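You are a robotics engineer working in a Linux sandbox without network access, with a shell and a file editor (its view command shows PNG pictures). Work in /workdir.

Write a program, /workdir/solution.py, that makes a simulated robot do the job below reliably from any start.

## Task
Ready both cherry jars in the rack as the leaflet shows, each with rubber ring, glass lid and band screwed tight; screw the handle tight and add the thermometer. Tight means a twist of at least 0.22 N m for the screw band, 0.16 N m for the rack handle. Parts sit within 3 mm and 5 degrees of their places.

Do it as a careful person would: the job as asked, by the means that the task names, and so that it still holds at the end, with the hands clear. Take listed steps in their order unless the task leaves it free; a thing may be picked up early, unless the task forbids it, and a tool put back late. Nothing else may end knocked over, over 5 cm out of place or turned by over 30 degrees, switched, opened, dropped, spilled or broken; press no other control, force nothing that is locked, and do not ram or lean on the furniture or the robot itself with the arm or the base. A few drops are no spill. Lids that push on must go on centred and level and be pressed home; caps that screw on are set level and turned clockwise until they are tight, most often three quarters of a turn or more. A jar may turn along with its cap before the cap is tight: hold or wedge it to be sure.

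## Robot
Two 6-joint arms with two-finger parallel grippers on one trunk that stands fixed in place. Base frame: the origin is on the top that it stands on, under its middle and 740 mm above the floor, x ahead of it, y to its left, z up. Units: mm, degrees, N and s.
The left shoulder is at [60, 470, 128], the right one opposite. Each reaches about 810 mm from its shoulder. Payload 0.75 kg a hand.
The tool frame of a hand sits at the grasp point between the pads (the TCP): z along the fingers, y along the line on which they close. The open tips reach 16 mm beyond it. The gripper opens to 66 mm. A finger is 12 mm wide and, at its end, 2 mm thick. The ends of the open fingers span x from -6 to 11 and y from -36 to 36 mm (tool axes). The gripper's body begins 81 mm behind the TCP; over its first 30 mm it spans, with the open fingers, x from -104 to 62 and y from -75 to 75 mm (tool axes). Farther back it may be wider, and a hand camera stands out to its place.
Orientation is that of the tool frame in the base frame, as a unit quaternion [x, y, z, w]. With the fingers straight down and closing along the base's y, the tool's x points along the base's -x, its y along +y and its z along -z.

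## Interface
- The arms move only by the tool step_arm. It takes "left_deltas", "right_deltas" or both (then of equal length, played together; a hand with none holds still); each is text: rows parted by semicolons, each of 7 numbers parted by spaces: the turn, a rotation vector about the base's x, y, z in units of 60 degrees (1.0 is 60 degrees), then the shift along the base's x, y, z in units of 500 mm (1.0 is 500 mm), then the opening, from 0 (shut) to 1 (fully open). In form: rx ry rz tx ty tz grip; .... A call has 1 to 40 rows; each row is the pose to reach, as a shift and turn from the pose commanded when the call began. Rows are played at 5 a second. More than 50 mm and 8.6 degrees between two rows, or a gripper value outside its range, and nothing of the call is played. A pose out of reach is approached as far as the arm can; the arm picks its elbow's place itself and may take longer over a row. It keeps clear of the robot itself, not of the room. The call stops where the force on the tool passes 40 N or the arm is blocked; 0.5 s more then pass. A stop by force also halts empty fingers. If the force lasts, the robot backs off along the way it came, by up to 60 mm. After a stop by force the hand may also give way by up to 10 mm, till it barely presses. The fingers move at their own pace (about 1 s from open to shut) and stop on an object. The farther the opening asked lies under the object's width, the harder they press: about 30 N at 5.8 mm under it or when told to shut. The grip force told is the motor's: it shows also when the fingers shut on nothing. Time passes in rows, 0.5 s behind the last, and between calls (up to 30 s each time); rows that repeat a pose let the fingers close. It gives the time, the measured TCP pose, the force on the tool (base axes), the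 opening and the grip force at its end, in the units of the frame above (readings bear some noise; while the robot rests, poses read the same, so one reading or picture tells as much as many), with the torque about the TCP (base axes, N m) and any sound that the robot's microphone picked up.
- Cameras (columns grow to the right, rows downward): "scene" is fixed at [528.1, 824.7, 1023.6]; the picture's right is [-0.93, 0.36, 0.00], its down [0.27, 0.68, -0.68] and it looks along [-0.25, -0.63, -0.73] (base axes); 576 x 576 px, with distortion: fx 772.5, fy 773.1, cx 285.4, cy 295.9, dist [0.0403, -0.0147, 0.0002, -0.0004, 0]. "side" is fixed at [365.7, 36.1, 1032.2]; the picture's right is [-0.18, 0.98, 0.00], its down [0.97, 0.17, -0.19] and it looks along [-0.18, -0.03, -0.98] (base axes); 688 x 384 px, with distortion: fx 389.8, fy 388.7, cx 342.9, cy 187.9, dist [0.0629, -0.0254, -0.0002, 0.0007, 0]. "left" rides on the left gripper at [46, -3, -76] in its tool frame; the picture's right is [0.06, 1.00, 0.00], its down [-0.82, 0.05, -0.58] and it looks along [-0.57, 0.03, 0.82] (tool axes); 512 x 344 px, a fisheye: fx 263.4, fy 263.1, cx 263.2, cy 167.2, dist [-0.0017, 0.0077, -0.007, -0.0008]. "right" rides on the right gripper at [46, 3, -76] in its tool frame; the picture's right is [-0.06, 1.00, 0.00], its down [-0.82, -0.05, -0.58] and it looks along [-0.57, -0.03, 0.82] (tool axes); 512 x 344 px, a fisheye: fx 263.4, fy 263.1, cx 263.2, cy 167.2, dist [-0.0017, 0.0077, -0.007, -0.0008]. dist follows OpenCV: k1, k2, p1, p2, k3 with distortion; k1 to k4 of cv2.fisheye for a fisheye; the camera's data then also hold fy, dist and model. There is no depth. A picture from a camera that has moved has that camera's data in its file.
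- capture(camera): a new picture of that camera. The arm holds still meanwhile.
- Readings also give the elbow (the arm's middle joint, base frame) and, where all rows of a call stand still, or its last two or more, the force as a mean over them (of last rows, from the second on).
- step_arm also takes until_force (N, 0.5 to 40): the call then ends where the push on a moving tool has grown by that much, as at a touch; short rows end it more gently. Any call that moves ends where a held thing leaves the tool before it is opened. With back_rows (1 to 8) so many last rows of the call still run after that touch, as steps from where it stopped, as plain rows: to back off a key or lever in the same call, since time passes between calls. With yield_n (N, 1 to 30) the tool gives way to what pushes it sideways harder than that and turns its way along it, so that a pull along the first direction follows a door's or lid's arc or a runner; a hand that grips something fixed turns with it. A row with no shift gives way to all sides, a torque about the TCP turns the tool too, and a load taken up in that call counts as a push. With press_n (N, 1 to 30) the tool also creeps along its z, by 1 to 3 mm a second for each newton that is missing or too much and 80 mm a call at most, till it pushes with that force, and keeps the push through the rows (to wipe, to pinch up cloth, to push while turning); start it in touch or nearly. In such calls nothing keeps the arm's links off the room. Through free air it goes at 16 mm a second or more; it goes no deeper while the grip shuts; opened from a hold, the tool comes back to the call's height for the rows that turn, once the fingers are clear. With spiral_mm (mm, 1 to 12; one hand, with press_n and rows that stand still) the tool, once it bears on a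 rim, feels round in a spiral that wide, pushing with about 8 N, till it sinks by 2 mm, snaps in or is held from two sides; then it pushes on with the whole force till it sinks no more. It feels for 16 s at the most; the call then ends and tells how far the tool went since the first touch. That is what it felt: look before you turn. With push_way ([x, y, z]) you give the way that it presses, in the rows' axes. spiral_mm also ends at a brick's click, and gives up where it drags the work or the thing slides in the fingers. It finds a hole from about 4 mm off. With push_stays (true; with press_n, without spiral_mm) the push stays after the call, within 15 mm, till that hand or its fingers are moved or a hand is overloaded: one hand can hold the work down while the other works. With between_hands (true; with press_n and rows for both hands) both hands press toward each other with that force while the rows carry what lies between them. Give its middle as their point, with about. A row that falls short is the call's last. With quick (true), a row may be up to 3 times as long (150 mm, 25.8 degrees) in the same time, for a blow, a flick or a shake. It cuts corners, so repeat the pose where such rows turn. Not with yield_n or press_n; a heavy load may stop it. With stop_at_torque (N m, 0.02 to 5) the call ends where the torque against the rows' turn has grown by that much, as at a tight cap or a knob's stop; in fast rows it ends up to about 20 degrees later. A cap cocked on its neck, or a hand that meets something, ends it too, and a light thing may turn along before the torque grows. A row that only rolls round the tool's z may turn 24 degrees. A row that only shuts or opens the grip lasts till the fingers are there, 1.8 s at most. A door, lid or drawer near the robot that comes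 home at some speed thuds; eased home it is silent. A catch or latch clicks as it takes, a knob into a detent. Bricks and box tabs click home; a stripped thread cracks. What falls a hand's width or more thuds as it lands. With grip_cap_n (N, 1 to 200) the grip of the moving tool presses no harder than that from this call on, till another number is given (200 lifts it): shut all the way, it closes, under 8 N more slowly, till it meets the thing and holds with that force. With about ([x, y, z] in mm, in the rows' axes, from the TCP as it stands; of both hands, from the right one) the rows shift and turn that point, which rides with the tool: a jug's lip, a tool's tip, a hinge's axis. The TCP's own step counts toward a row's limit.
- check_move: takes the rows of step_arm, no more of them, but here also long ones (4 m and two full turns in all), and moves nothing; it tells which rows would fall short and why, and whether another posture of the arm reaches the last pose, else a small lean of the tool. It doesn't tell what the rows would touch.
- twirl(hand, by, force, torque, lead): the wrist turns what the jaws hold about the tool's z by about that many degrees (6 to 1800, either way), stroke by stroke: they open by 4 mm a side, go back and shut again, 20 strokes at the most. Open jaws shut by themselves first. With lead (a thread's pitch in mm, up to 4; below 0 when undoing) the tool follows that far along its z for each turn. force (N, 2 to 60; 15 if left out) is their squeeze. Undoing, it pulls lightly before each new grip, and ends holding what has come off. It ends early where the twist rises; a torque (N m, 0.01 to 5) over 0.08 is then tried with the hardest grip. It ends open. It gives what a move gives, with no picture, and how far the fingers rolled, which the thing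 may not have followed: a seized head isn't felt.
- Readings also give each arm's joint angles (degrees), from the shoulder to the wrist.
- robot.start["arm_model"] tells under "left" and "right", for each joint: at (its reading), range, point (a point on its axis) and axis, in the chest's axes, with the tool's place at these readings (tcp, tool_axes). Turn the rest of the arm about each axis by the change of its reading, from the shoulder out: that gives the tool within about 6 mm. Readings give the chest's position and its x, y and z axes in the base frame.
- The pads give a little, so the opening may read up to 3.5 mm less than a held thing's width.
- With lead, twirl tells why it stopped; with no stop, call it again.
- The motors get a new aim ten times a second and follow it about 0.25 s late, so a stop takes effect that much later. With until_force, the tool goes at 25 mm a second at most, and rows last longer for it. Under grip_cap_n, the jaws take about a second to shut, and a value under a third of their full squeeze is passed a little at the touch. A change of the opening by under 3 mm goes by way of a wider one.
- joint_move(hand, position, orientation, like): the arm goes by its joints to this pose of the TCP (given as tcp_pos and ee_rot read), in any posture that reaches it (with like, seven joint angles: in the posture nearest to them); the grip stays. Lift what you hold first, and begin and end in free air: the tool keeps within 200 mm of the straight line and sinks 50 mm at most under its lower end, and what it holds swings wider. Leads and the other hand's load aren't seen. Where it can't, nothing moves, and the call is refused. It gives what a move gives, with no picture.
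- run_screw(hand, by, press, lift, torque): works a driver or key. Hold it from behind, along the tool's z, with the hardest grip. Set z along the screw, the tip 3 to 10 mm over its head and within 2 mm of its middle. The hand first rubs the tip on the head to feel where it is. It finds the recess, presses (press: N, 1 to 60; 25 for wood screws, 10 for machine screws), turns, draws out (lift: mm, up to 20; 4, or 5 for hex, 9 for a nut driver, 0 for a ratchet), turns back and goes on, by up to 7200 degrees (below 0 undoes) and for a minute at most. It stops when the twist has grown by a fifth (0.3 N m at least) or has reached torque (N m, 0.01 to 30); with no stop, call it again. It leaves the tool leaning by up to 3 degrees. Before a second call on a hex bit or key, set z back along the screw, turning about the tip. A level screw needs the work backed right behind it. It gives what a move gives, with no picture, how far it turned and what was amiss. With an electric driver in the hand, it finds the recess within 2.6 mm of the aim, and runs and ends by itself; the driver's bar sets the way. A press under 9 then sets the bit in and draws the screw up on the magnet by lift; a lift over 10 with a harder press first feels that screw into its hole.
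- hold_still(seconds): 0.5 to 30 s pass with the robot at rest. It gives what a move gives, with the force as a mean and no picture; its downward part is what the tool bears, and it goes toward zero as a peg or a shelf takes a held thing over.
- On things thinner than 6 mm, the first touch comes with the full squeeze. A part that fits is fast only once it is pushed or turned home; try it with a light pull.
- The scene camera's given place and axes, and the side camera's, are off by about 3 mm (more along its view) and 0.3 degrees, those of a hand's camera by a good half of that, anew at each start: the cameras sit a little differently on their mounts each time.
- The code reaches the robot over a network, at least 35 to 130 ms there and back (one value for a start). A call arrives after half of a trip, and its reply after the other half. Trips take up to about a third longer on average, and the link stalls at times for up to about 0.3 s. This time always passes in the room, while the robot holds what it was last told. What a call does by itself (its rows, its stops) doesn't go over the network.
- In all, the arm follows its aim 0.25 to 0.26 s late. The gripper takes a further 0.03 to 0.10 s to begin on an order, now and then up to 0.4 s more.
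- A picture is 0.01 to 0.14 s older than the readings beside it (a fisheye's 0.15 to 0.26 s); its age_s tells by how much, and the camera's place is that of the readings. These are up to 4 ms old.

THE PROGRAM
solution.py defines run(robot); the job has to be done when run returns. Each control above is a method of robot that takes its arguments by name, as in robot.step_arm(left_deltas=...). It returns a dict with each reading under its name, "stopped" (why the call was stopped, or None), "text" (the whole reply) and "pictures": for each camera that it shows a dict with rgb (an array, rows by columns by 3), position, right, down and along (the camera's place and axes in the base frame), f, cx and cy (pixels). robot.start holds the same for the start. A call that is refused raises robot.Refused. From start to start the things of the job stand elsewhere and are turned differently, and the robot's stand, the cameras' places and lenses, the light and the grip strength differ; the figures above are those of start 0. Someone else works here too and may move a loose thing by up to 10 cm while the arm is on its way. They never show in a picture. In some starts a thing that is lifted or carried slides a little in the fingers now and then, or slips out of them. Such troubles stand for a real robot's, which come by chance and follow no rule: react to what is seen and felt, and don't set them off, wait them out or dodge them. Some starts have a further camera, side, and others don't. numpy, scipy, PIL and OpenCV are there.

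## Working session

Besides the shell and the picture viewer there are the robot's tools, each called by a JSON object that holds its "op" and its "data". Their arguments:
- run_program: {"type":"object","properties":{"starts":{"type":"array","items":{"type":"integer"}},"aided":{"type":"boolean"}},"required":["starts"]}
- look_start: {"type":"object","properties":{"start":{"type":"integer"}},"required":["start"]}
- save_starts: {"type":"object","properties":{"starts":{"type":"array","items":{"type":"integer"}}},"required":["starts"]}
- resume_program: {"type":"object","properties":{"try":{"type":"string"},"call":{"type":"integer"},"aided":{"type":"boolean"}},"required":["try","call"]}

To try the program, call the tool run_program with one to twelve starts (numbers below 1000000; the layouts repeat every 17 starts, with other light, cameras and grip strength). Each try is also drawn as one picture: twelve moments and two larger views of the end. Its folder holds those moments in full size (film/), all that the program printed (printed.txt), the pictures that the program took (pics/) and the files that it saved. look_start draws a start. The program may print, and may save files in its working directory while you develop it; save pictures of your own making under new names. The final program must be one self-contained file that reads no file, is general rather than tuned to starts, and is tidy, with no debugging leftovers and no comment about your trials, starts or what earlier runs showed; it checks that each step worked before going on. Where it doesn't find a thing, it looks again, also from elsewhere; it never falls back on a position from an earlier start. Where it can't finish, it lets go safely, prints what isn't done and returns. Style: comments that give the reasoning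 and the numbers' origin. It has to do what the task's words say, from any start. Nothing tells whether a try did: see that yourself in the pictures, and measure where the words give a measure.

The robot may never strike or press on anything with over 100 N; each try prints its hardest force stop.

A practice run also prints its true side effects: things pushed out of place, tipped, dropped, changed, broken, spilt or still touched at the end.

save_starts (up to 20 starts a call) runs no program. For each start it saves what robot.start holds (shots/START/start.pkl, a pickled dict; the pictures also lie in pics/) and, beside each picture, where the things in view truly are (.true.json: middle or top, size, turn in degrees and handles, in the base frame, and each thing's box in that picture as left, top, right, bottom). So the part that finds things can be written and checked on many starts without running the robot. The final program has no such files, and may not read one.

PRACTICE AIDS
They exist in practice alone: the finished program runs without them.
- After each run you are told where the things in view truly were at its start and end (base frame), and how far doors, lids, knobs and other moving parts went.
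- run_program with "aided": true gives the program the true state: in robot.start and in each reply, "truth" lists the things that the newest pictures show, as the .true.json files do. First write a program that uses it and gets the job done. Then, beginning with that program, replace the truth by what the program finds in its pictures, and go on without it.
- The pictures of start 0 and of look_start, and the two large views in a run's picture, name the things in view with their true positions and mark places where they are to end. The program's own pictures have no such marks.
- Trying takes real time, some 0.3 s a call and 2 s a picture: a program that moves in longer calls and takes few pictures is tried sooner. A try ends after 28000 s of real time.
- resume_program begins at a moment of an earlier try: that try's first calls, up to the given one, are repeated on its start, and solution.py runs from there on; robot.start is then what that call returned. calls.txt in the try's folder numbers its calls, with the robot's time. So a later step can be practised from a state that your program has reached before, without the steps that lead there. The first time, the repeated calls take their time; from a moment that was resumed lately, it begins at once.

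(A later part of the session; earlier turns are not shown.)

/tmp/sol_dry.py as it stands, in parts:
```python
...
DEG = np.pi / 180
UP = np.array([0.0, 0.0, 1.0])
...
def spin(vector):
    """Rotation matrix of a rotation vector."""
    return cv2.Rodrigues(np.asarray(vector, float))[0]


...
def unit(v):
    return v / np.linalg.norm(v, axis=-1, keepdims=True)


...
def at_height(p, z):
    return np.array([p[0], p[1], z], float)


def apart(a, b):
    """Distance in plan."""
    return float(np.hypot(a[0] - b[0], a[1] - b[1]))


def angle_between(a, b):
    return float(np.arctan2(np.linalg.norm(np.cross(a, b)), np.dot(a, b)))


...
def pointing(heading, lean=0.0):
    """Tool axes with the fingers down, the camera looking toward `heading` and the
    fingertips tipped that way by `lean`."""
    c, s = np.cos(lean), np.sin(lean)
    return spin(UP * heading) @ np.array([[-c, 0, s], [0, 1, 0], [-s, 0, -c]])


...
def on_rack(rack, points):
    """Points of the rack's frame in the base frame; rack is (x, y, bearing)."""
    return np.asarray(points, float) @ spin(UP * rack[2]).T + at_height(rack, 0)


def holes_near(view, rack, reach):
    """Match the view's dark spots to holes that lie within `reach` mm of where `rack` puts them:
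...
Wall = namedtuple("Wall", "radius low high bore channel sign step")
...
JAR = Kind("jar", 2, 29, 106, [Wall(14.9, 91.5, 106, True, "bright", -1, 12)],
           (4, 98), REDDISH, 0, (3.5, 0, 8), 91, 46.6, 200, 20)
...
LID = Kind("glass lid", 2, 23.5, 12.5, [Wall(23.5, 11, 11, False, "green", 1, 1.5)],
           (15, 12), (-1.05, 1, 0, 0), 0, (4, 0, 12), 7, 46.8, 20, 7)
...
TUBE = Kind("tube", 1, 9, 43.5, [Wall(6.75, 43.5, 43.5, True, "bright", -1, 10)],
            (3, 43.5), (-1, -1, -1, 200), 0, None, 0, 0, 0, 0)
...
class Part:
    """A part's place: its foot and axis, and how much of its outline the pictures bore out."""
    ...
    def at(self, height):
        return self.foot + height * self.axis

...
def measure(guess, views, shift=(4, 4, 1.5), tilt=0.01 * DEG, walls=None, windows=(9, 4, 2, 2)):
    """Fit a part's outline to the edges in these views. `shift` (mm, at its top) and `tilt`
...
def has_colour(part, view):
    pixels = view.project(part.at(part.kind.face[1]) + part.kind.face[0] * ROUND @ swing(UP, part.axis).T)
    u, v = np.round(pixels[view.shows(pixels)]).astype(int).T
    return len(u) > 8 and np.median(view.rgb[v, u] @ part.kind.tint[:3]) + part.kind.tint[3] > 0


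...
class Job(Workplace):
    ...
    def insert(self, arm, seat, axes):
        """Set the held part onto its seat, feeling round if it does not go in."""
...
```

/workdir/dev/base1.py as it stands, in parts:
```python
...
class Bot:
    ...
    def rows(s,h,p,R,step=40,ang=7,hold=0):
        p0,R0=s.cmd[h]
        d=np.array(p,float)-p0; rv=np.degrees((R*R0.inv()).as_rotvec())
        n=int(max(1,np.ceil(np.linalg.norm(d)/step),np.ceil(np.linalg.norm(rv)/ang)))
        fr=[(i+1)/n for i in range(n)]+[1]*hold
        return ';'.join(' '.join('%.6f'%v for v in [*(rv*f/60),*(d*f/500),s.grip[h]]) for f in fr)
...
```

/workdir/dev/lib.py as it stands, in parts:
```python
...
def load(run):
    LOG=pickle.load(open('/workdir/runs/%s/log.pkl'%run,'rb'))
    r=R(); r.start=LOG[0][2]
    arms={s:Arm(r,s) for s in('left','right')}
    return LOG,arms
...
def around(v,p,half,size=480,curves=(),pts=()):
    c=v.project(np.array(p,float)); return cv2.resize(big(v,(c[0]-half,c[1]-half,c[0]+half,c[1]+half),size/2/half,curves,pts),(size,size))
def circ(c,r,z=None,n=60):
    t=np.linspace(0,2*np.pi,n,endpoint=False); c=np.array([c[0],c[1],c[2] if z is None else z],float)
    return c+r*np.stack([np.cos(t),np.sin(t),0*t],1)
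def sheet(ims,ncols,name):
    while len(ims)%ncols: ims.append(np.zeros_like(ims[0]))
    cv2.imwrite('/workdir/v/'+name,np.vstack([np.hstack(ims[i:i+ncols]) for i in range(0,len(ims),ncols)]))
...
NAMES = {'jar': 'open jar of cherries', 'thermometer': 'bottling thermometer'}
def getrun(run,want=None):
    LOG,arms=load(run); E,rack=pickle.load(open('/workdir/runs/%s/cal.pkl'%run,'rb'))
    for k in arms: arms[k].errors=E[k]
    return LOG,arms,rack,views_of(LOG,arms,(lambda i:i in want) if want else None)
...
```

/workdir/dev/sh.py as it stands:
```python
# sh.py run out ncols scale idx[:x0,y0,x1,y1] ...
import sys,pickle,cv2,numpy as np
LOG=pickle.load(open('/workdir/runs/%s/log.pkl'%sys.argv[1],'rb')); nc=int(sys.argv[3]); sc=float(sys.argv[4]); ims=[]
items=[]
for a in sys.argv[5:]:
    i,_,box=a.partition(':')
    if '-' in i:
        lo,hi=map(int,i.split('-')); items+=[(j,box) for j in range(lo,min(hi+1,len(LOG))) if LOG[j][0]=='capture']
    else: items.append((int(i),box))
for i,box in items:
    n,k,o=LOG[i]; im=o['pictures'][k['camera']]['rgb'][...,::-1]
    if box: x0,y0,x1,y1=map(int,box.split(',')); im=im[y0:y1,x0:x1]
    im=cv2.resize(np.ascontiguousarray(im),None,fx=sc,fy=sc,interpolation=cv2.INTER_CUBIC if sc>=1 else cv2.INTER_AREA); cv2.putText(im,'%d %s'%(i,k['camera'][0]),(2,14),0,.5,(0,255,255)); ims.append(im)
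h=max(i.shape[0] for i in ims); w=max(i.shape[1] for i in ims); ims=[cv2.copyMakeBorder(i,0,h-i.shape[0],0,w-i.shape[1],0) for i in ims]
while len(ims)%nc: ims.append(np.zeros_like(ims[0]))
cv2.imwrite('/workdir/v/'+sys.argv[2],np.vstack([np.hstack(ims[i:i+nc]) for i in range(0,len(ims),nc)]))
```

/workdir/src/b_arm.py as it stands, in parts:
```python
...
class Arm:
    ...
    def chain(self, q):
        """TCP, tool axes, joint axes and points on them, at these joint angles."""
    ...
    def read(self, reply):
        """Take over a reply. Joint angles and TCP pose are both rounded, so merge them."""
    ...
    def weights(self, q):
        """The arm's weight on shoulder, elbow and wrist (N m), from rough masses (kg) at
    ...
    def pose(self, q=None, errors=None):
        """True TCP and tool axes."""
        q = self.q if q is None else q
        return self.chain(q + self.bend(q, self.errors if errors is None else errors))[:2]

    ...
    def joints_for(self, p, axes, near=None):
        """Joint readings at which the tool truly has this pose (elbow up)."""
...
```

```bash
cd /workdir; cat > dev/track5.py <<'E'
import sys; sys.path.insert(0,'/workdir/dev')
from lib import *
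LOG,arms=load(sys.argv[1]); s='right'; a=arms[s]
p=a.chain(a.q)[0]+[-.7,-1.5,8]; Rc=pointing(0)@spin(np.array([-.38,-.2,0])*DEG); qp=a.q; qcp=a.q; zp=0
for i,(n,k,o) in enumerate(LOG[1:],1):
    if s+'_deltas' not in k: continue
    a.read(o); rows=k[s+'_deltas'].split(';'); v=np.array(rows[-1].split(),float)
    p=p+v[3:6]*500; Rc=spin(v[:3]*60*DEG)@Rc; qc=a.joints_for(p,Rc,a.q); z=a.pose()[0][2]
    J=[1,2,4]
    print(i,len(rows),'q',(a.q/DEG)[J].round(1),'dcmd',((qc-qcp)/DEG)[J],'dq',((a.q-qp)/DEG)[J],'lead',((qc-a.q)/DEG)[J],'dz %.1f'%(z-zp),'M%.1f'%a.weights(a.q)[1]); qp=a.q; qcp=qc; zp=z
E
python3 dev/track5.py 014_start14 | head -62
```

```text
2 11 q [ 2.6 81.2 96.3] dcmd [-10.23   9.27  -2.42] dq [-8.21 10.09 -2.43] lead [-2.01 -0.82  0.01] dz 257.8 M4.7
3 5 q [ 2.8 96.9 80.4] dcmd [  2.17  16.54 -15.85] dq [  0.23  15.72 -15.87] lead [-0.07 -0.    0.03] dz -83.5 M4.7
4 11 q [37.6 47.9 94.3] dcmd [ 34.7  -50.23  14.53] dq [ 34.77 -49.03  13.93] lead [-0.14 -1.2   0.63] dz -21.0 M7.6
5 2 q [37.8 48.1 94.5] dcmd [-1.26  1.5  -0.52] dq [0.18 0.19 0.18] lead [-1.59  0.11 -0.07] dz -2.7 M7.6
6 2 q [37.8 49.2 93.4] dcmd [-0.    0.58 -0.79] dq [-0.01  1.07 -1.13] lead [-1.59 -0.38  0.28] dz -5.5 M7.6
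7 2 q [37.8 49.5 93. ] dcmd [-0.    0.58 -0.67] dq [ 0.02  0.29 -0.4 ] lead [-1.61 -0.09  0.01] dz -1.7 M7.6
8 2 q [37.8 49.9 92.5] dcmd [-0.    0.58 -0.56] dq [-0.    0.42 -0.49] lead [-1.61  0.07 -0.06] dz -2.2 M7.6
9 2 q [37.8 50.9 91.7] dcmd [-0.    0.58 -0.49] dq [-0.01  1.01 -0.78] lead [-1.6  -0.36  0.23] dz -5.2 M7.6
10 2 q [37.7 51.5 91.2] dcmd [-0.    0.58 -0.66] dq [-0.06  0.61 -0.51] lead [-1.55 -0.4   0.08] dz -2.7 M7.6
11 2 q [37.7 51.7 90.6] dcmd [-0.    0.55 -0.71] dq [-0.01  0.22 -0.59] lead [-1.54 -0.07 -0.04] dz -1.1 M7.6
12 2 q [37.7 52.5 90.1] dcmd [-0.    0.4  -0.26] dq [-0.01  0.78 -0.52] lead [-1.54 -0.45  0.23] dz -4.0 M7.6
13 12 q [ -0.1 101.   79.3] dcmd [-38.34  48.77 -10.27] dq [-37.8   48.51 -10.76] lead [-2.08 -0.2   0.72] dz 43.5 M4.4
14 12 q [37.9 46.7 95.5] dcmd [ 39.48 -54.23  15.12] dq [ 38.   -54.29  16.18] lead [-0.6  -0.13 -0.34] dz -15.1 M7.6
15 2 q [38.  47.8 94.8] dcmd [-1.25  1.47 -0.56] dq [ 0.09  1.05 -0.73] lead [-1.94  0.29 -0.17] dz -6.3 M7.6
16 2 q [38.  48.7 94. ] dcmd [ 0.01  0.56 -0.73] dq [-0.03  0.93 -0.75] lead [-1.91 -0.08 -0.15] dz -4.6 M7.6
17 2 q [38.  49.3 93.1] dcmd [ 0.01  0.56 -0.82] dq [ 0.    0.58 -0.92] lead [-1.91 -0.1  -0.05] dz -3.1 M7.6
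18 2 q [38.  49.8 92.5] dcmd [ 0.01  0.56 -0.52] dq [-0.03  0.57 -0.59] lead [-1.87 -0.11  0.02] dz -2.7 M7.6
19 2 q [37.9 50.8 91.9] dcmd [ 0.01  0.56 -0.48] dq [-0.03  0.93 -0.65] lead [-1.83 -0.48  0.19] dz -4.5 M7.6
20 2 q [37.9 51.3 91.4] dcmd [ 0.01  0.56 -0.68] dq [-0.01  0.5  -0.48] lead [-1.81 -0.42 -0.01] dz -2.5 M7.6
21 2 q [37.9 51.3 91.1] dcmd [ 0.01  0.47 -0.61] dq [ 0.01  0.05 -0.27] lead [-1.82 -0.01 -0.35] dz -0.4 M7.6
22 2 q [37.9 51.8 90.6] dcmd [ 0.01  0.42 -0.38] dq [-0.04  0.47 -0.49] lead [-1.78 -0.06 -0.24] dz -2.1 M7.6
23 11 q [ 2.5 97.9 79.7] dcmd [-35.81  46.22 -10.44] dq [-35.42  46.12 -10.9 ] lead [-2.16  0.04  0.22] dz 41.2 M4.6
24 11 q [ 38.7  40.3 101. ] dcmd [ 38.09 -58.49  21.36] dq [ 36.25 -57.62  21.28] lead [-0.32 -0.82  0.3 ] dz 10.9 M7.6
25 3 q [38.1 47.4 94.7] dcmd [-3.42  8.44 -6.93] dq [-0.62  7.12 -6.27] lead [-3.13  0.49 -0.36] dz -31.2 M7.6
26 2 q [38.1 48.9 93.5] dcmd [ 1.26  0.53 -0.45] dq [-0.01  1.49 -1.2 ] lead [-1.86 -0.47  0.4 ] dz -7.7 M7.6
27 2 q [38.1 49.3 93.3] dcmd [ 0.    0.57 -0.59] dq [-0.02  0.42 -0.24] lead [-1.84 -0.33  0.05] dz -2.0 M7.6
28 2 q [38.  49.4 93. ] dcmd [ 0.    0.57 -0.72] dq [-0.03  0.06 -0.31] lead [-1.8   0.18 -0.36] dz -0.0 M7.6
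29 2 q [38.  50.1 92.2] dcmd [ 0.    0.57 -0.52] dq [-0.01  0.72 -0.77] lead [-1.79  0.03 -0.1 ] dz -3.6 M7.6
30 2 q [38.  50.9 91.6] dcmd [ 0.    0.57 -0.45] dq [-0.03  0.79 -0.57] lead [-1.75 -0.19  0.02] dz -3.8 M7.6
31 2 q [38.  51.4 91.1] dcmd [ 0.    0.57 -0.61] dq [-0.01  0.51 -0.48] lead [-1.74 -0.13 -0.1 ] dz -2.6 M7.6
32 2 q [38.  51.5 91. ] dcmd [ 0.    0.27 -0.34] dq [-0.02  0.08 -0.13] lead [-1.73  0.06 -0.31] dz -0.3 M7.6
33 2 q [38.  51.5 90.8] dcmd [ 0.    0.23 -0.26] dq [ 0.01 -0.03 -0.23] lead [-1.73  0.32 -0.35] dz 0.1 M7.6
34 2 q [38.  52.2 90.3] dcmd [ 0.    0.25 -0.07] dq [ 0.01  0.71 -0.49] lead [-1.74 -0.15  0.07] dz -3.8 M7.6
35 11 q [ -2.5 105.4  65.8] dcmd [-40.71  53.28 -24.31] dq [-40.45  53.23 -24.49] lead [-2.   -0.09  0.26] dz 45.6 M4.3
36 14 q [43.4 39.  82.6] dcmd [ 47.56 -67.26  16.64] dq [ 45.87 -66.41  16.8 ] lead [-0.32 -0.94  0.1 ] dz -18.2 M8.1
37 2 q [43.5 39.6 82.2] dcmd [-1.31  1.48 -0.65] dq [ 0.07  0.59 -0.4 ] lead [-1.7  -0.05 -0.15] dz -3.9 M8.1
38 2 q [43.5 40.5 81.4] dcmd [-0.    0.56 -0.7 ] dq [ 0.04  0.89 -0.84] lead [-1.73 -0.38 -0.01] dz -5.1 M8.1
39 2 q [43.5 41.  80.7] dcmd [-0.    0.56 -0.64] dq [-0.04  0.51 -0.67] lead [-1.69 -0.34  0.02] dz -2.1 M8.1
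40 2 q [43.5 41.1 80.5] dcmd [ 0.    0.56 -0.46] dq [-0.    0.08 -0.2 ] lead [-1.69  0.14 -0.24] dz -0.2 M8.1
41 2 q [43.5 41.2 80.4] dcmd [ 0.    0.56 -0.36] dq [ 0.03  0.12 -0.1 ] lead [-1.72  0.58 -0.49] dz -1.2 M8.1
42 2 q [43.5 42.6 79.4] dcmd [ 0.    0.56 -0.36] dq [-0.03  1.43 -0.97] lead [-1.69 -0.29  0.11] dz -7.6 M8.1
43 2 q [43.5 43.4 78.8] dcmd [ 0.    0.56 -0.61] dq [ 0.01  0.77 -0.61] lead [-1.7  -0.5   0.12] dz -4.2 M8.1
44 14 q [ -2.6 105.9  65.6] dcmd [-46.46  62.96 -13.01] dq [-46.1   62.47 -13.26] lead [-2.06 -0.01  0.36] dz 41.3 M4.3
45 14 q [43.6 38.5 82.8] dcmd [ 47.64 -67.56  16.5 ] dq [ 46.25 -67.39  17.19] lead [-0.66 -0.18 -0.33] dz -16.4 M8.1
46 2 q [43.7 39.5 82.2] dcmd [-1.3   1.45 -0.4 ] dq [ 0.11  1.03 -0.56] lead [-2.07  0.23 -0.16] dz -6.9 M8.1
47 2 q [43.7 40.1 81.7] dcmd [ 0.01  0.54 -0.64] dq [ 0.01  0.58 -0.54] lead [-2.07  0.2  -0.26] dz -3.2 M8.1
48 2 q [43.7 40.9 81. ] dcmd [ 0.01  0.54 -0.6 ] dq [-0.02  0.79 -0.68] lead [-2.04 -0.05 -0.18] dz -3.9 M8.1
49 2 q [43.7 40.9 80.7] dcmd [ 0.01  0.55 -0.59] dq [-0.03  0.04 -0.25] lead [-2.01  0.46 -0.52] dz 0.3 M8.1
50 2 q [43.7 41.5 80.2] dcmd [ 0.01  0.55 -0.42] dq [ 0.    0.59 -0.53] lead [-2.    0.42 -0.42] dz -3.1 M8.1
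51 2 q [43.7 42.6 79.3] dcmd [ 0.01  0.55 -0.41] dq [ 0.    1.1  -0.89] lead [-2.   -0.13  0.06] dz -6.0 M8.1
52 2 q [43.7 42.6 79.3] dcmd [ 0.01  0.43 -0.38] dq [0.   0.01 0.01] lead [-1.99  0.28 -0.34] dz -0.2 M8.1
53 2 q [43.7 43.4 78.8] dcmd [ 0.    0.4  -0.38] dq [-0.02  0.74 -0.56] lead [-1.96 -0.06 -0.15] dz -3.8 M8.1
54 15 q [ -6.7 110.3  65.3] dcmd [-50.32  67.13 -13.03] dq [-50.39  66.89 -13.49] lead [-1.89  0.18  0.31] dz 44.1 M3.9
55 15 q [44.  36.8 83.9] dcmd [ 51.77 -73.45  18.01] dq [ 50.73 -73.46  18.6 ] lead [-0.85  0.18 -0.29] dz -12.2 M8.1
56 1 q [43.5 40.  81.6] dcmd [-3.06  3.4  -2.12] dq [-0.56  3.24 -2.25] lead [-3.35  0.34 -0.15] dz -11.4 M8.1
57 2 q [43.4 40.6 81.2] dcmd [ 1.29  0.54 -0.54] dq [-0.06  0.54 -0.44] lead [-1.99  0.34 -0.26] dz -2.2 M8.1
58 2 q [43.4 41.  80.8] dcmd [-0.    0.56 -0.53] dq [ 0.01  0.41 -0.39] lead [-2.01  0.49 -0.39] dz -2.2 M8.1
59 2 q [43.3 42.4 79.8] dcmd [-0.    0.56 -0.49] dq [-0.07  1.45 -0.97] lead [-1.94 -0.39  0.08] dz -7.3 M8.1
60 2 q [43.3 42.6 79.4] dcmd [-0.    0.57 -0.74] dq [-0.03  0.15 -0.45] lead [-1.92  0.02 -0.2 ] dz -0.1 M8.1
61 2 q [43.3 43.3 78.8] dcmd [-0.    0.57 -0.48] dq [ 0.01  0.72 -0.59] lead [-1.92 -0.13 -0.09] dz -3.9 M8.1
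62 2 q [43.3 44.  78.1] dcmd [-0.    0.56 -0.52] dq [-0.    0.74 -0.64] lead [-1.92 -0.31  0.03] dz -3.9 M8.1
```

```bash
cd /workdir; python3 dev/sh.py 009_start2 a.png 3 1.0 635 659 685 92 101 643; python3 - <<'E'
import pickle
L=pickle.load(open('/workdir/runs/009_start2/log.pkl','rb'))
print([i for i,l in enumerate(L) if l[0]=='capture' and i>600])
E
```

```text
[632, 635, 638, 641, 659, 685]Traceback (most recent call last):
  File "/workdir/dev/sh.py", line 11, in <module>
    n,k,o=LOG[i]; im=o['pictures'][k['camera']]['rgb'][...,::-1]
                                   ~^^^^^^^^^^
KeyError: 'camera'
```

```bash
cd /workdir; python3 dev/sh.py 009_start2 a.png 3 1.0 635 659 685 92 101 641
```

```text
(no output)
```

View /workdir/v/a.png

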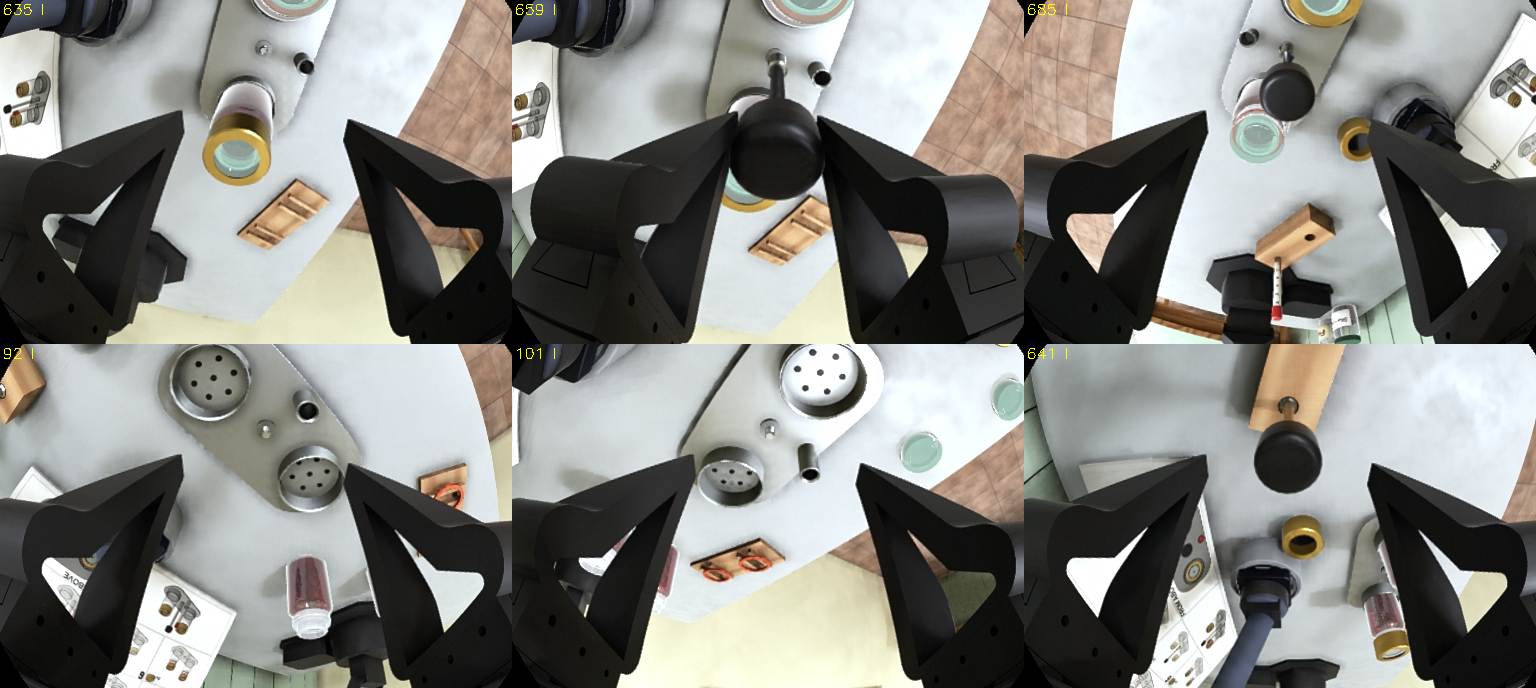

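```bash
cd /workdir; cat > dev/t8.py <<'E'
import sys; sys.path.insert(0,'/workdir/dev')
from lib import *
want=[73,76,79,82,85,92,95,101,111,174,635,659]
LOG,arms,rack,V=getrun('009_start2',want)
ims=[]
for i in want:
    v=V[i]; t=measure(Part(TUBE,on_rack(rack,[0,-42,0])),[v],shift=(5,5,.1)); c=at_height(rack,0)+t.foot-on_rack(rack,[0,-42,0]); 
    ims.append(around(v,at_height(c,16),22,264,[circ(c,8,8,24),circ(c,8,17,24),circ(c,4,24,12)])); ims.append(around(v,at_height(c,16),22,264))
sheet(ims,6,'a.png')
E
python3 dev/t8.py
```

```text
(no output)
```

View /workdir/v/a.png

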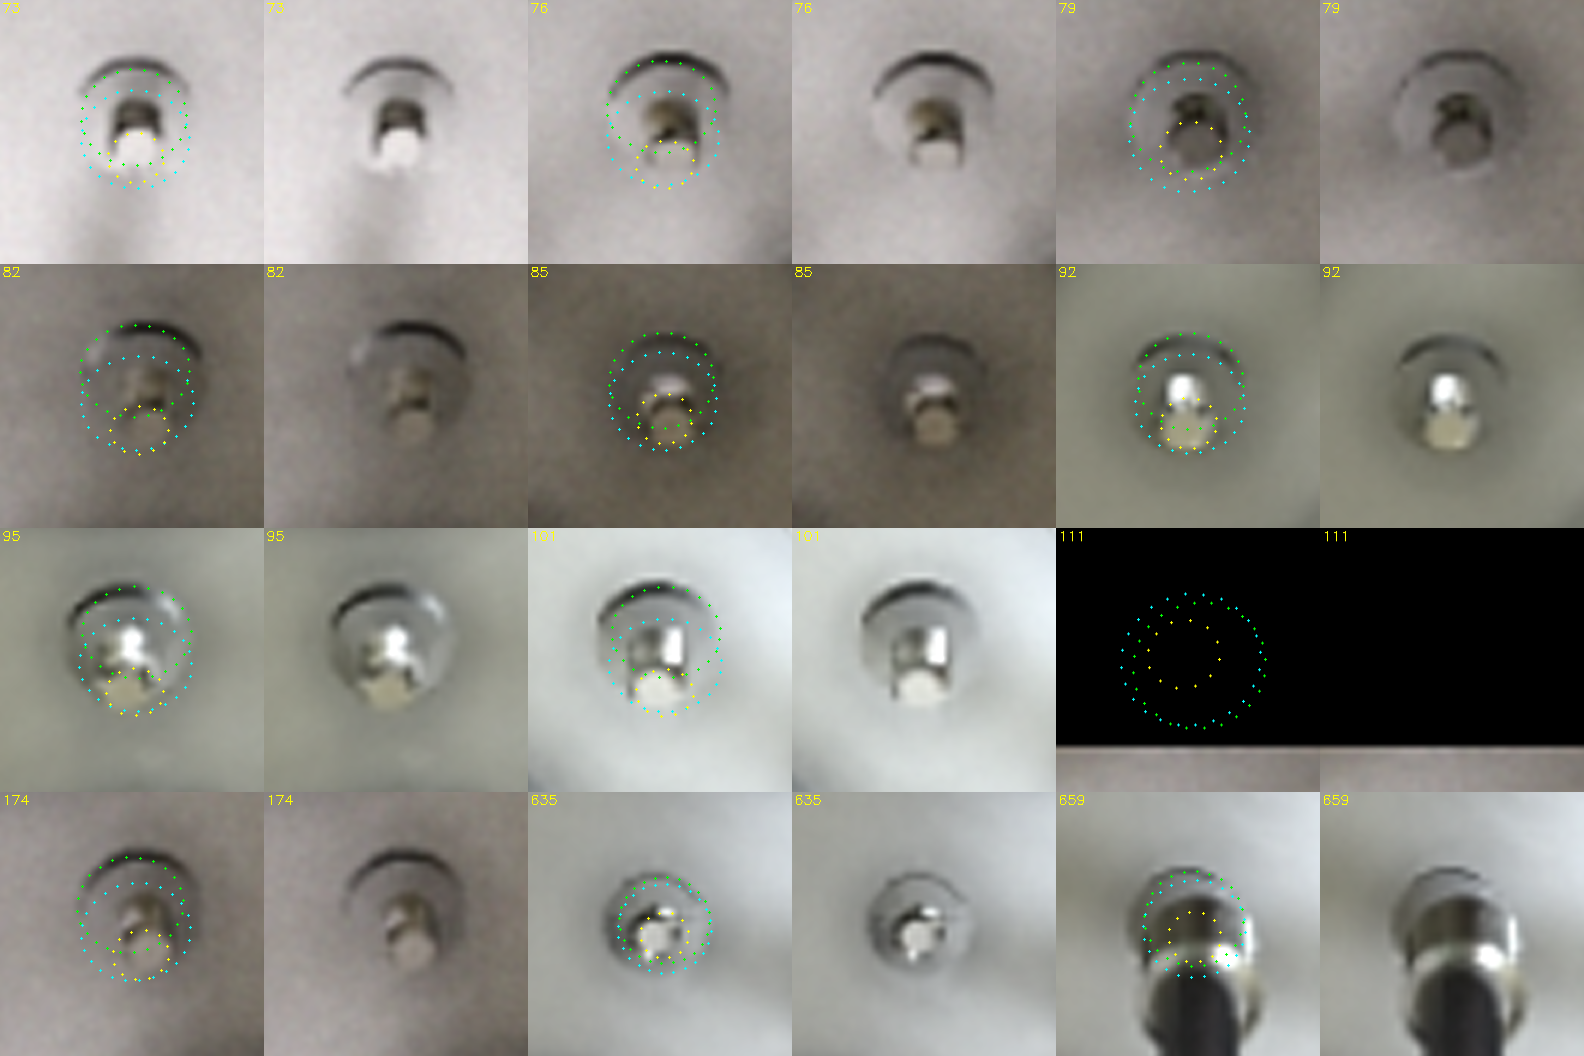

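```bash
cd /workdir; cat > dev/t8.py <<'E'
import sys; sys.path.insert(0,'/workdir/dev')
from lib import *
want=[73,76,79,82,85,92,95,98,101,104,174,635,659]
LOG,arms,rack,V=getrun('009_start2',want+[274,321,327,380,383,427,430,492,251,300,355,405,453,516])
for r in (8.6,9,9.4):
  STUD=TUBE._replace(walls=[Wall(r,8,11,False,'bright',-1,4)]); E=[]
  for i in want:
    v=V[i]; t=measure(Part(TUBE,on_rack(rack,[0,-42,0])),[v],shift=(5,5,.1)); c=at_height(rack,0)+t.foot-on_rack(rack,[0,-42,0])
    s=measure(Part(STUD,c+[.8,-.8,0]),[v],shift=(1.5,1.5,.05),windows=(3,2,2)); e=s.foot-c; w=unit(at_height(c-v.p,0)); E.append((e@w,e@np.cross(UP,w),s.support,t.support))
  print(r); print(np.array(E).T)
NECK=Wall(14.9,91.5,106,True,"bright",-1,6); RW=Wall(23.7,96.5,99,False,"orange",1,2)
def tr(v,name,p): return np.array(min((t for t in v.truth if t['name']==name),key=lambda t:apart(t['centre'],p))['centre'])
for i in [274,321,327,383,380,427,430,492,251,300,355,405,453,516]:
    v=V[i]; j=tr(v,NAMES['jar'],v.tcp); g=Part(JAR,at_height(j+[4.3,.7,0],8))
    a=measure(Part(JAR,g.foot+[1.5,-1.5,0]),[v],shift=(3,3,.7),walls=[NECK,RW] if i not in(251,300) else [NECK]); b=measure(a,[v],shift=(1,1,.3),walls=[NECK],windows=(3,2)); 
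    c=measure(b,[v],shift=(1.5,1.5,1.5),tilt=.5*DEG,walls=[RW],windows=(4,2,2))
    l=measure(Part(LID,a.foot+100*UP),[v],shift=(1.5,1.5,.3),windows=(4,2,2))
    print(i,'both',a.foot-g.foot,'%.2f'%a.support,'neck',b.foot-g.foot,'%.2f'%b.support,'ring',c.at(98)-b.at(98),'%.2f'%c.support,'lid',l.foot-a.foot,'%.2f'%l.support,has_colour(l,v),tr(v,'glass lid',v.tcp)-j)
E
python3 dev/t8.py
```

```text
8.6
[[-1.87 -1.11 -1.75 -0.08  0.74  0.69 -0.72 -0.75 -0.5  -1.96 -0.74 -0.15 -0.22]
 [ 0.25  1.22  0.36  1.75  0.78 -1.07 -0.82 -1.79 -1.56 -0.67  1.61 -2.11 -1.7 ]
 [ 0.48  0.52  0.52  0.62  0.52  0.54  0.38  0.75  0.67  0.42  0.54  0.67  0.54]
 [ 1.    1.    0.71  0.94  0.9   0.88  0.83  0.88  0.96  1.    0.96  1.    1.  ]]
9
[[-1.32 -0.67 -1.51  0.24  1.06  1.13  0.49 -0.35  0.12 -1.45 -0.27 -0.01  0.15]
 [ 0.19  1.19  1.2   1.64  0.89 -0.85 -1.81 -1.6  -1.42 -0.67  1.48 -1.76 -1.61]
 [ 0.48  0.56  0.6   0.67  0.6   0.56  0.5   0.6   0.65  0.38  0.69  0.77  0.56]
 [ 1.    1.    0.71  0.94  0.9   0.88  0.83  0.88  0.96  1.    0.96  1.    1.  ]]
9.4
[[-0.9  -0.11 -0.83  0.45  1.35  1.48  0.7   0.22  0.54 -1.    0.1   0.05  0.45]
 [ 0.14  1.24  0.99  1.42  1.04 -0.64 -1.37 -1.21 -1.17 -0.59  1.31 -1.48 -1.33]
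 [ 0.46  0.6   0.58  0.67  0.6   0.56  0.46  0.54  0.65  0.38  0.73  0.77  0.56]
 [ 1.    1.    0.71  0.94  0.9   0.88  0.83  0.88  0.96  1.    0.96  1.    1.  ]]
274 both [0.74 0.06 0.55] 0.93 neck [0.21 0.09 0.51] 1.00 ring [ 0.74 -0.08  0.13] 1.00 lid [  0.   0. 100.] 0.00 False [138.  12. -55.]
321 both [-0.1  -0.69  0.68] 0.96 neck [-0.25 -0.74  0.47] 1.00 ring [0.25 0.12 0.34] 0.98 lid [  0.   0. 100.] 0.00 False [136. 144. -55.]
327 both [-0.15 -0.59  0.76] 0.67 neck [-0.29 -0.42  0.06] 0.91 ring [ 0.22 -0.36  0.68] 1.00 lid [ 0.06  0.25 99.98] 0.08 False [136. 144. -55.]
383 both [-0.18 -0.67  1.04] 0.71 neck [-0.74 -0.23  1.03] 1.00 ring [ 0.69 -0.6   0.32] 0.98 lid [  0.   0. 100.] 0.00 False [   2. -133.   53.]
380 both [-0.26 -0.38  1.12] 0.79 neck [-0.45  0.02  1.1 ] 0.61 ring [ 0.32 -0.62 -0.13] 0.96 lid [-0.   -0.67 99.38] 0.75 True [ 0. -1. 53.]
427 both [-0.72 -0.25  1.28] 0.74 neck [-0.77  0.1   1.39] 0.76 ring [ 0.11 -0.67 -0.24] 0.94 lid [-0.75  0.43 99.9 ] 0.75 True [-1.  0. 53.]
430 both [-0.18 -0.47  1.09] 0.80 neck [-0.39 -0.09  1.17] 0.67 ring [ 0.29 -0.57 -0.11] 0.94 lid [-0.17 -0.3  99.79] 0.67 True [ 0. -1. 53.]
492 both [-0.79 -0.57  1.26] 0.86 neck [-0.89 -0.16  1.6 ] 0.95 ring [ 0.21 -0.75 -0.62] 0.94 lid [ -0.82   0.51 100.12] 0.71 True [-1.  0. 53.]
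251 both [ 0.96 -0.18  0.56] 0.64 neck [ 0.93 -0.24  0.64] 0.64 ring [0.17 0.03 0.51] 0.21 lid [ 0.33 -0.2  99.98] 0.08 False [139.  13. -55.]
300 both [ 0.18 -0.06 -0.25] 0.68 neck [ 0.14 -0.1  -0.19] 0.71 ring [ 0.16 -0.39  0.37] 0.31 lid [ 0.26  0.84 99.98] 0.06 False [137. 143. -55.]
355 both [ 0.07 -0.73  0.82] 0.67 neck [-0.04 -0.64  0.68] 0.33 ring [ 0.14 -0.08  0.13] 0.96 lid [ 0.   -0.95 99.88] 0.17 True [-1.  1. 77.]
405 both [-0.01 -0.87  1.09] 0.81 neck [-0.57 -0.5   0.98] 0.78 ring [ 0.62 -0.34  0.46] 0.98 lid [  1.22  -1.71 100.  ] 0.19 True [ 0. -2. 78.]
453 both [-0.16 -0.36  1.26] 0.35 neck [-0.16 -0.36  1.26] 0.00 ring [-0.04  0.04  0.09] 0.58 lid [ -0.28   0.41 100.2 ] 0.33 False [ 0. -1. 53.]
516 both [-0.71 -0.54  1.03] 0.34 neck [-1.69 -0.06  0.99] 0.14 ring [ 0.96 -0.44  0.2 ] 0.56 lid [ -0.95   0.65 100.15] 0.38 False [-1.  0. 53.]
```

```bash
cd /workdir; cat > dev/t8.py <<'E'
import sys; sys.path.insert(0,'/workdir/dev')
from lib import *
want=[5,8,11,17,20,43,46,52,55,73,76,79,82,85,92,95,98,101,104]
LOG,arms,rack,V=getrun('009_start2',want)
STUD=TUBE._replace(walls=[Wall(9.2,8,11,False,'bright',-1,4)]); E=[]
for i in want:
    v=V[i]; h=holes_near(v,rack,5)
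    if not h: continue
    o=at_height(rack,0)+h[2]; Rr=spin(UP*rack[2])
    t=measure(Part(TUBE,on_rack(rack,[0,-42,0])),[v],shift=(5,5,.1)); s=measure(Part(STUD,o),[v],shift=(1.5,1.5,.05),windows=(3,2,2)); w=unit(at_height(o-v.p,0))
    print(i,'tube',((t.foot-o)@Rr)[:2],'stud',((s.foot-o)@Rr)[:2],'view',(w@Rr)[:2],'%.0f'%(angle_between(v.p-o,UP)/DEG))
E
python3 dev/t8.py
```

```text
5 tube [  0.49 -43.59] stud [0.43 0.09] view [-0.96 -0.29] 33
8 tube [  0.34 -43.75] stud [0.83 1.18] view [-0.58  0.81] 24
11 tube [  0.53 -43.25] stud [ 0.36 -0.14] view [-0.97  0.24] 19
17 tube [  0.31 -43.22] stud [0.01 0.15] view [-0.73 -0.68] 19
20 tube [ -0.   -43.25] stud [-0.08  0.2 ] view [-0.13 -0.99] 23
43 tube [  0.3  -43.25] stud [0.02 0.16] view [ 0.07 -1.  ] 23
46 tube [  0.16 -43.21] stud [-0.44  0.17] view [ 0.71 -0.71] 18
52 tube [ -0.18 -43.35] stud [-0.18 -0.16] view [0.97 0.24] 18
55 tube [ -0.22 -43.84] stud [-0.44 -0.48] view [0.59 0.81] 22
73 tube [  0.08 -43.05] stud [-0.04  0.1 ] view [ 0.23 -0.97] 21
76 tube [ -0.37 -43.27] stud [ 0.1  -0.12] view [ 0.8 -0.6] 30
79 tube [  0.4  -43.25] stud [-0.31  0.13] view [ 0.97 -0.26] 15
82 tube [ -0.4  -43.33] stud [-0.15  0.23] view [1.   0.07] 30
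85 tube [ -0.34 -43.62] stud [-0.11 -0.12] view [0.72 0.7 ] 20
92 tube [  0.54 -43.55] stud [ 0.14 -0.08] view [-0.71  0.7 ] 22
95 tube [  0.28 -43.5 ] stud [-0.16  0.17] view [-0.99  0.1 ] 30
98 tube [  0.47 -43.19] stud [0.05 0.21] view [-0.96 -0.28] 16
101 tube [  0.73 -42.96] stud [-0.3  -0.05] view [-0.82 -0.57] 31
104 tube [  0.19 -43.37] stud [-0.1  0. ] view [-0.26 -0.97] 21
```

```bash
cd /workdir; python3 - <<'E'
import pickle
s=pickle.load(open('shots/0/start.pkl','rb'))
for h in('left','right'): print(h,s['arm_model'][h]['range'],s['arm_model'][h]['axis'],s['arm_model'][h]['point'])
E
python3 dev/sh.py 009_start2 a.png 1 1.0 453 >/dev/null; ls runs/009_start2/film | head -30
```

```text
left [[-175.0, 175.0], [-104.0, 70.0], [0.0, 0.0], [2.0, 178.0], [-175.0, 175.0], [-105.0, 126.0], [-175.0, 175.0]] [[0.0, 0.0, -1.0], [0.6389, 0.7693, 0.0], [0.0, 0.0, 0.0], [0.6389, 0.7693, 0.0], [-0.7654, 0.6356, -0.101], [0.6387, 0.7694, 0.002], [0.0078, -0.0091, 0.9999]] [[60.0, 470.0, -48.0], [60.0, 470.0, 0.0], [60.0, 470.0, 0.0], [121.9, 418.6, 295.1], [275.0, 291.5, 315.3], [351.5, 227.9, 325.4], [350.7, 228.9, 220.7]]
right [[-175.0, 175.0], [-104.0, 70.0], [0.0, 0.0], [2.0, 178.0], [-175.0, 175.0], [-105.0, 126.0], [-175.0, 175.0]] [[0.0, 0.0, 1.0], [-0.8208, 0.5713, 0.0], [0.0, 0.0, 0.0], [-0.8208, 0.5713, 0.0], [0.4921, 0.707, 0.5078], [-0.8213, 0.5705, 0.0016], [-0.0094, -0.0107, -0.9999]] [[60.0, -470.0, -48.0], [60.0, -470.0, 0.0], [60.0, -470.0, 0.0], [204.8, -261.9, 171.1], [303.3, -120.5, 272.7], [352.5, -49.8, 323.5], [351.5, -50.9, 218.7]]
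00_0s.png
01_41s.png
02_74s.png
03_131s.png
04_187s.png
05_259s.png
06_360s.png
07_499s.png
08_680s.png
09_870s.png
10_1046s.png
11_1186s.png
```

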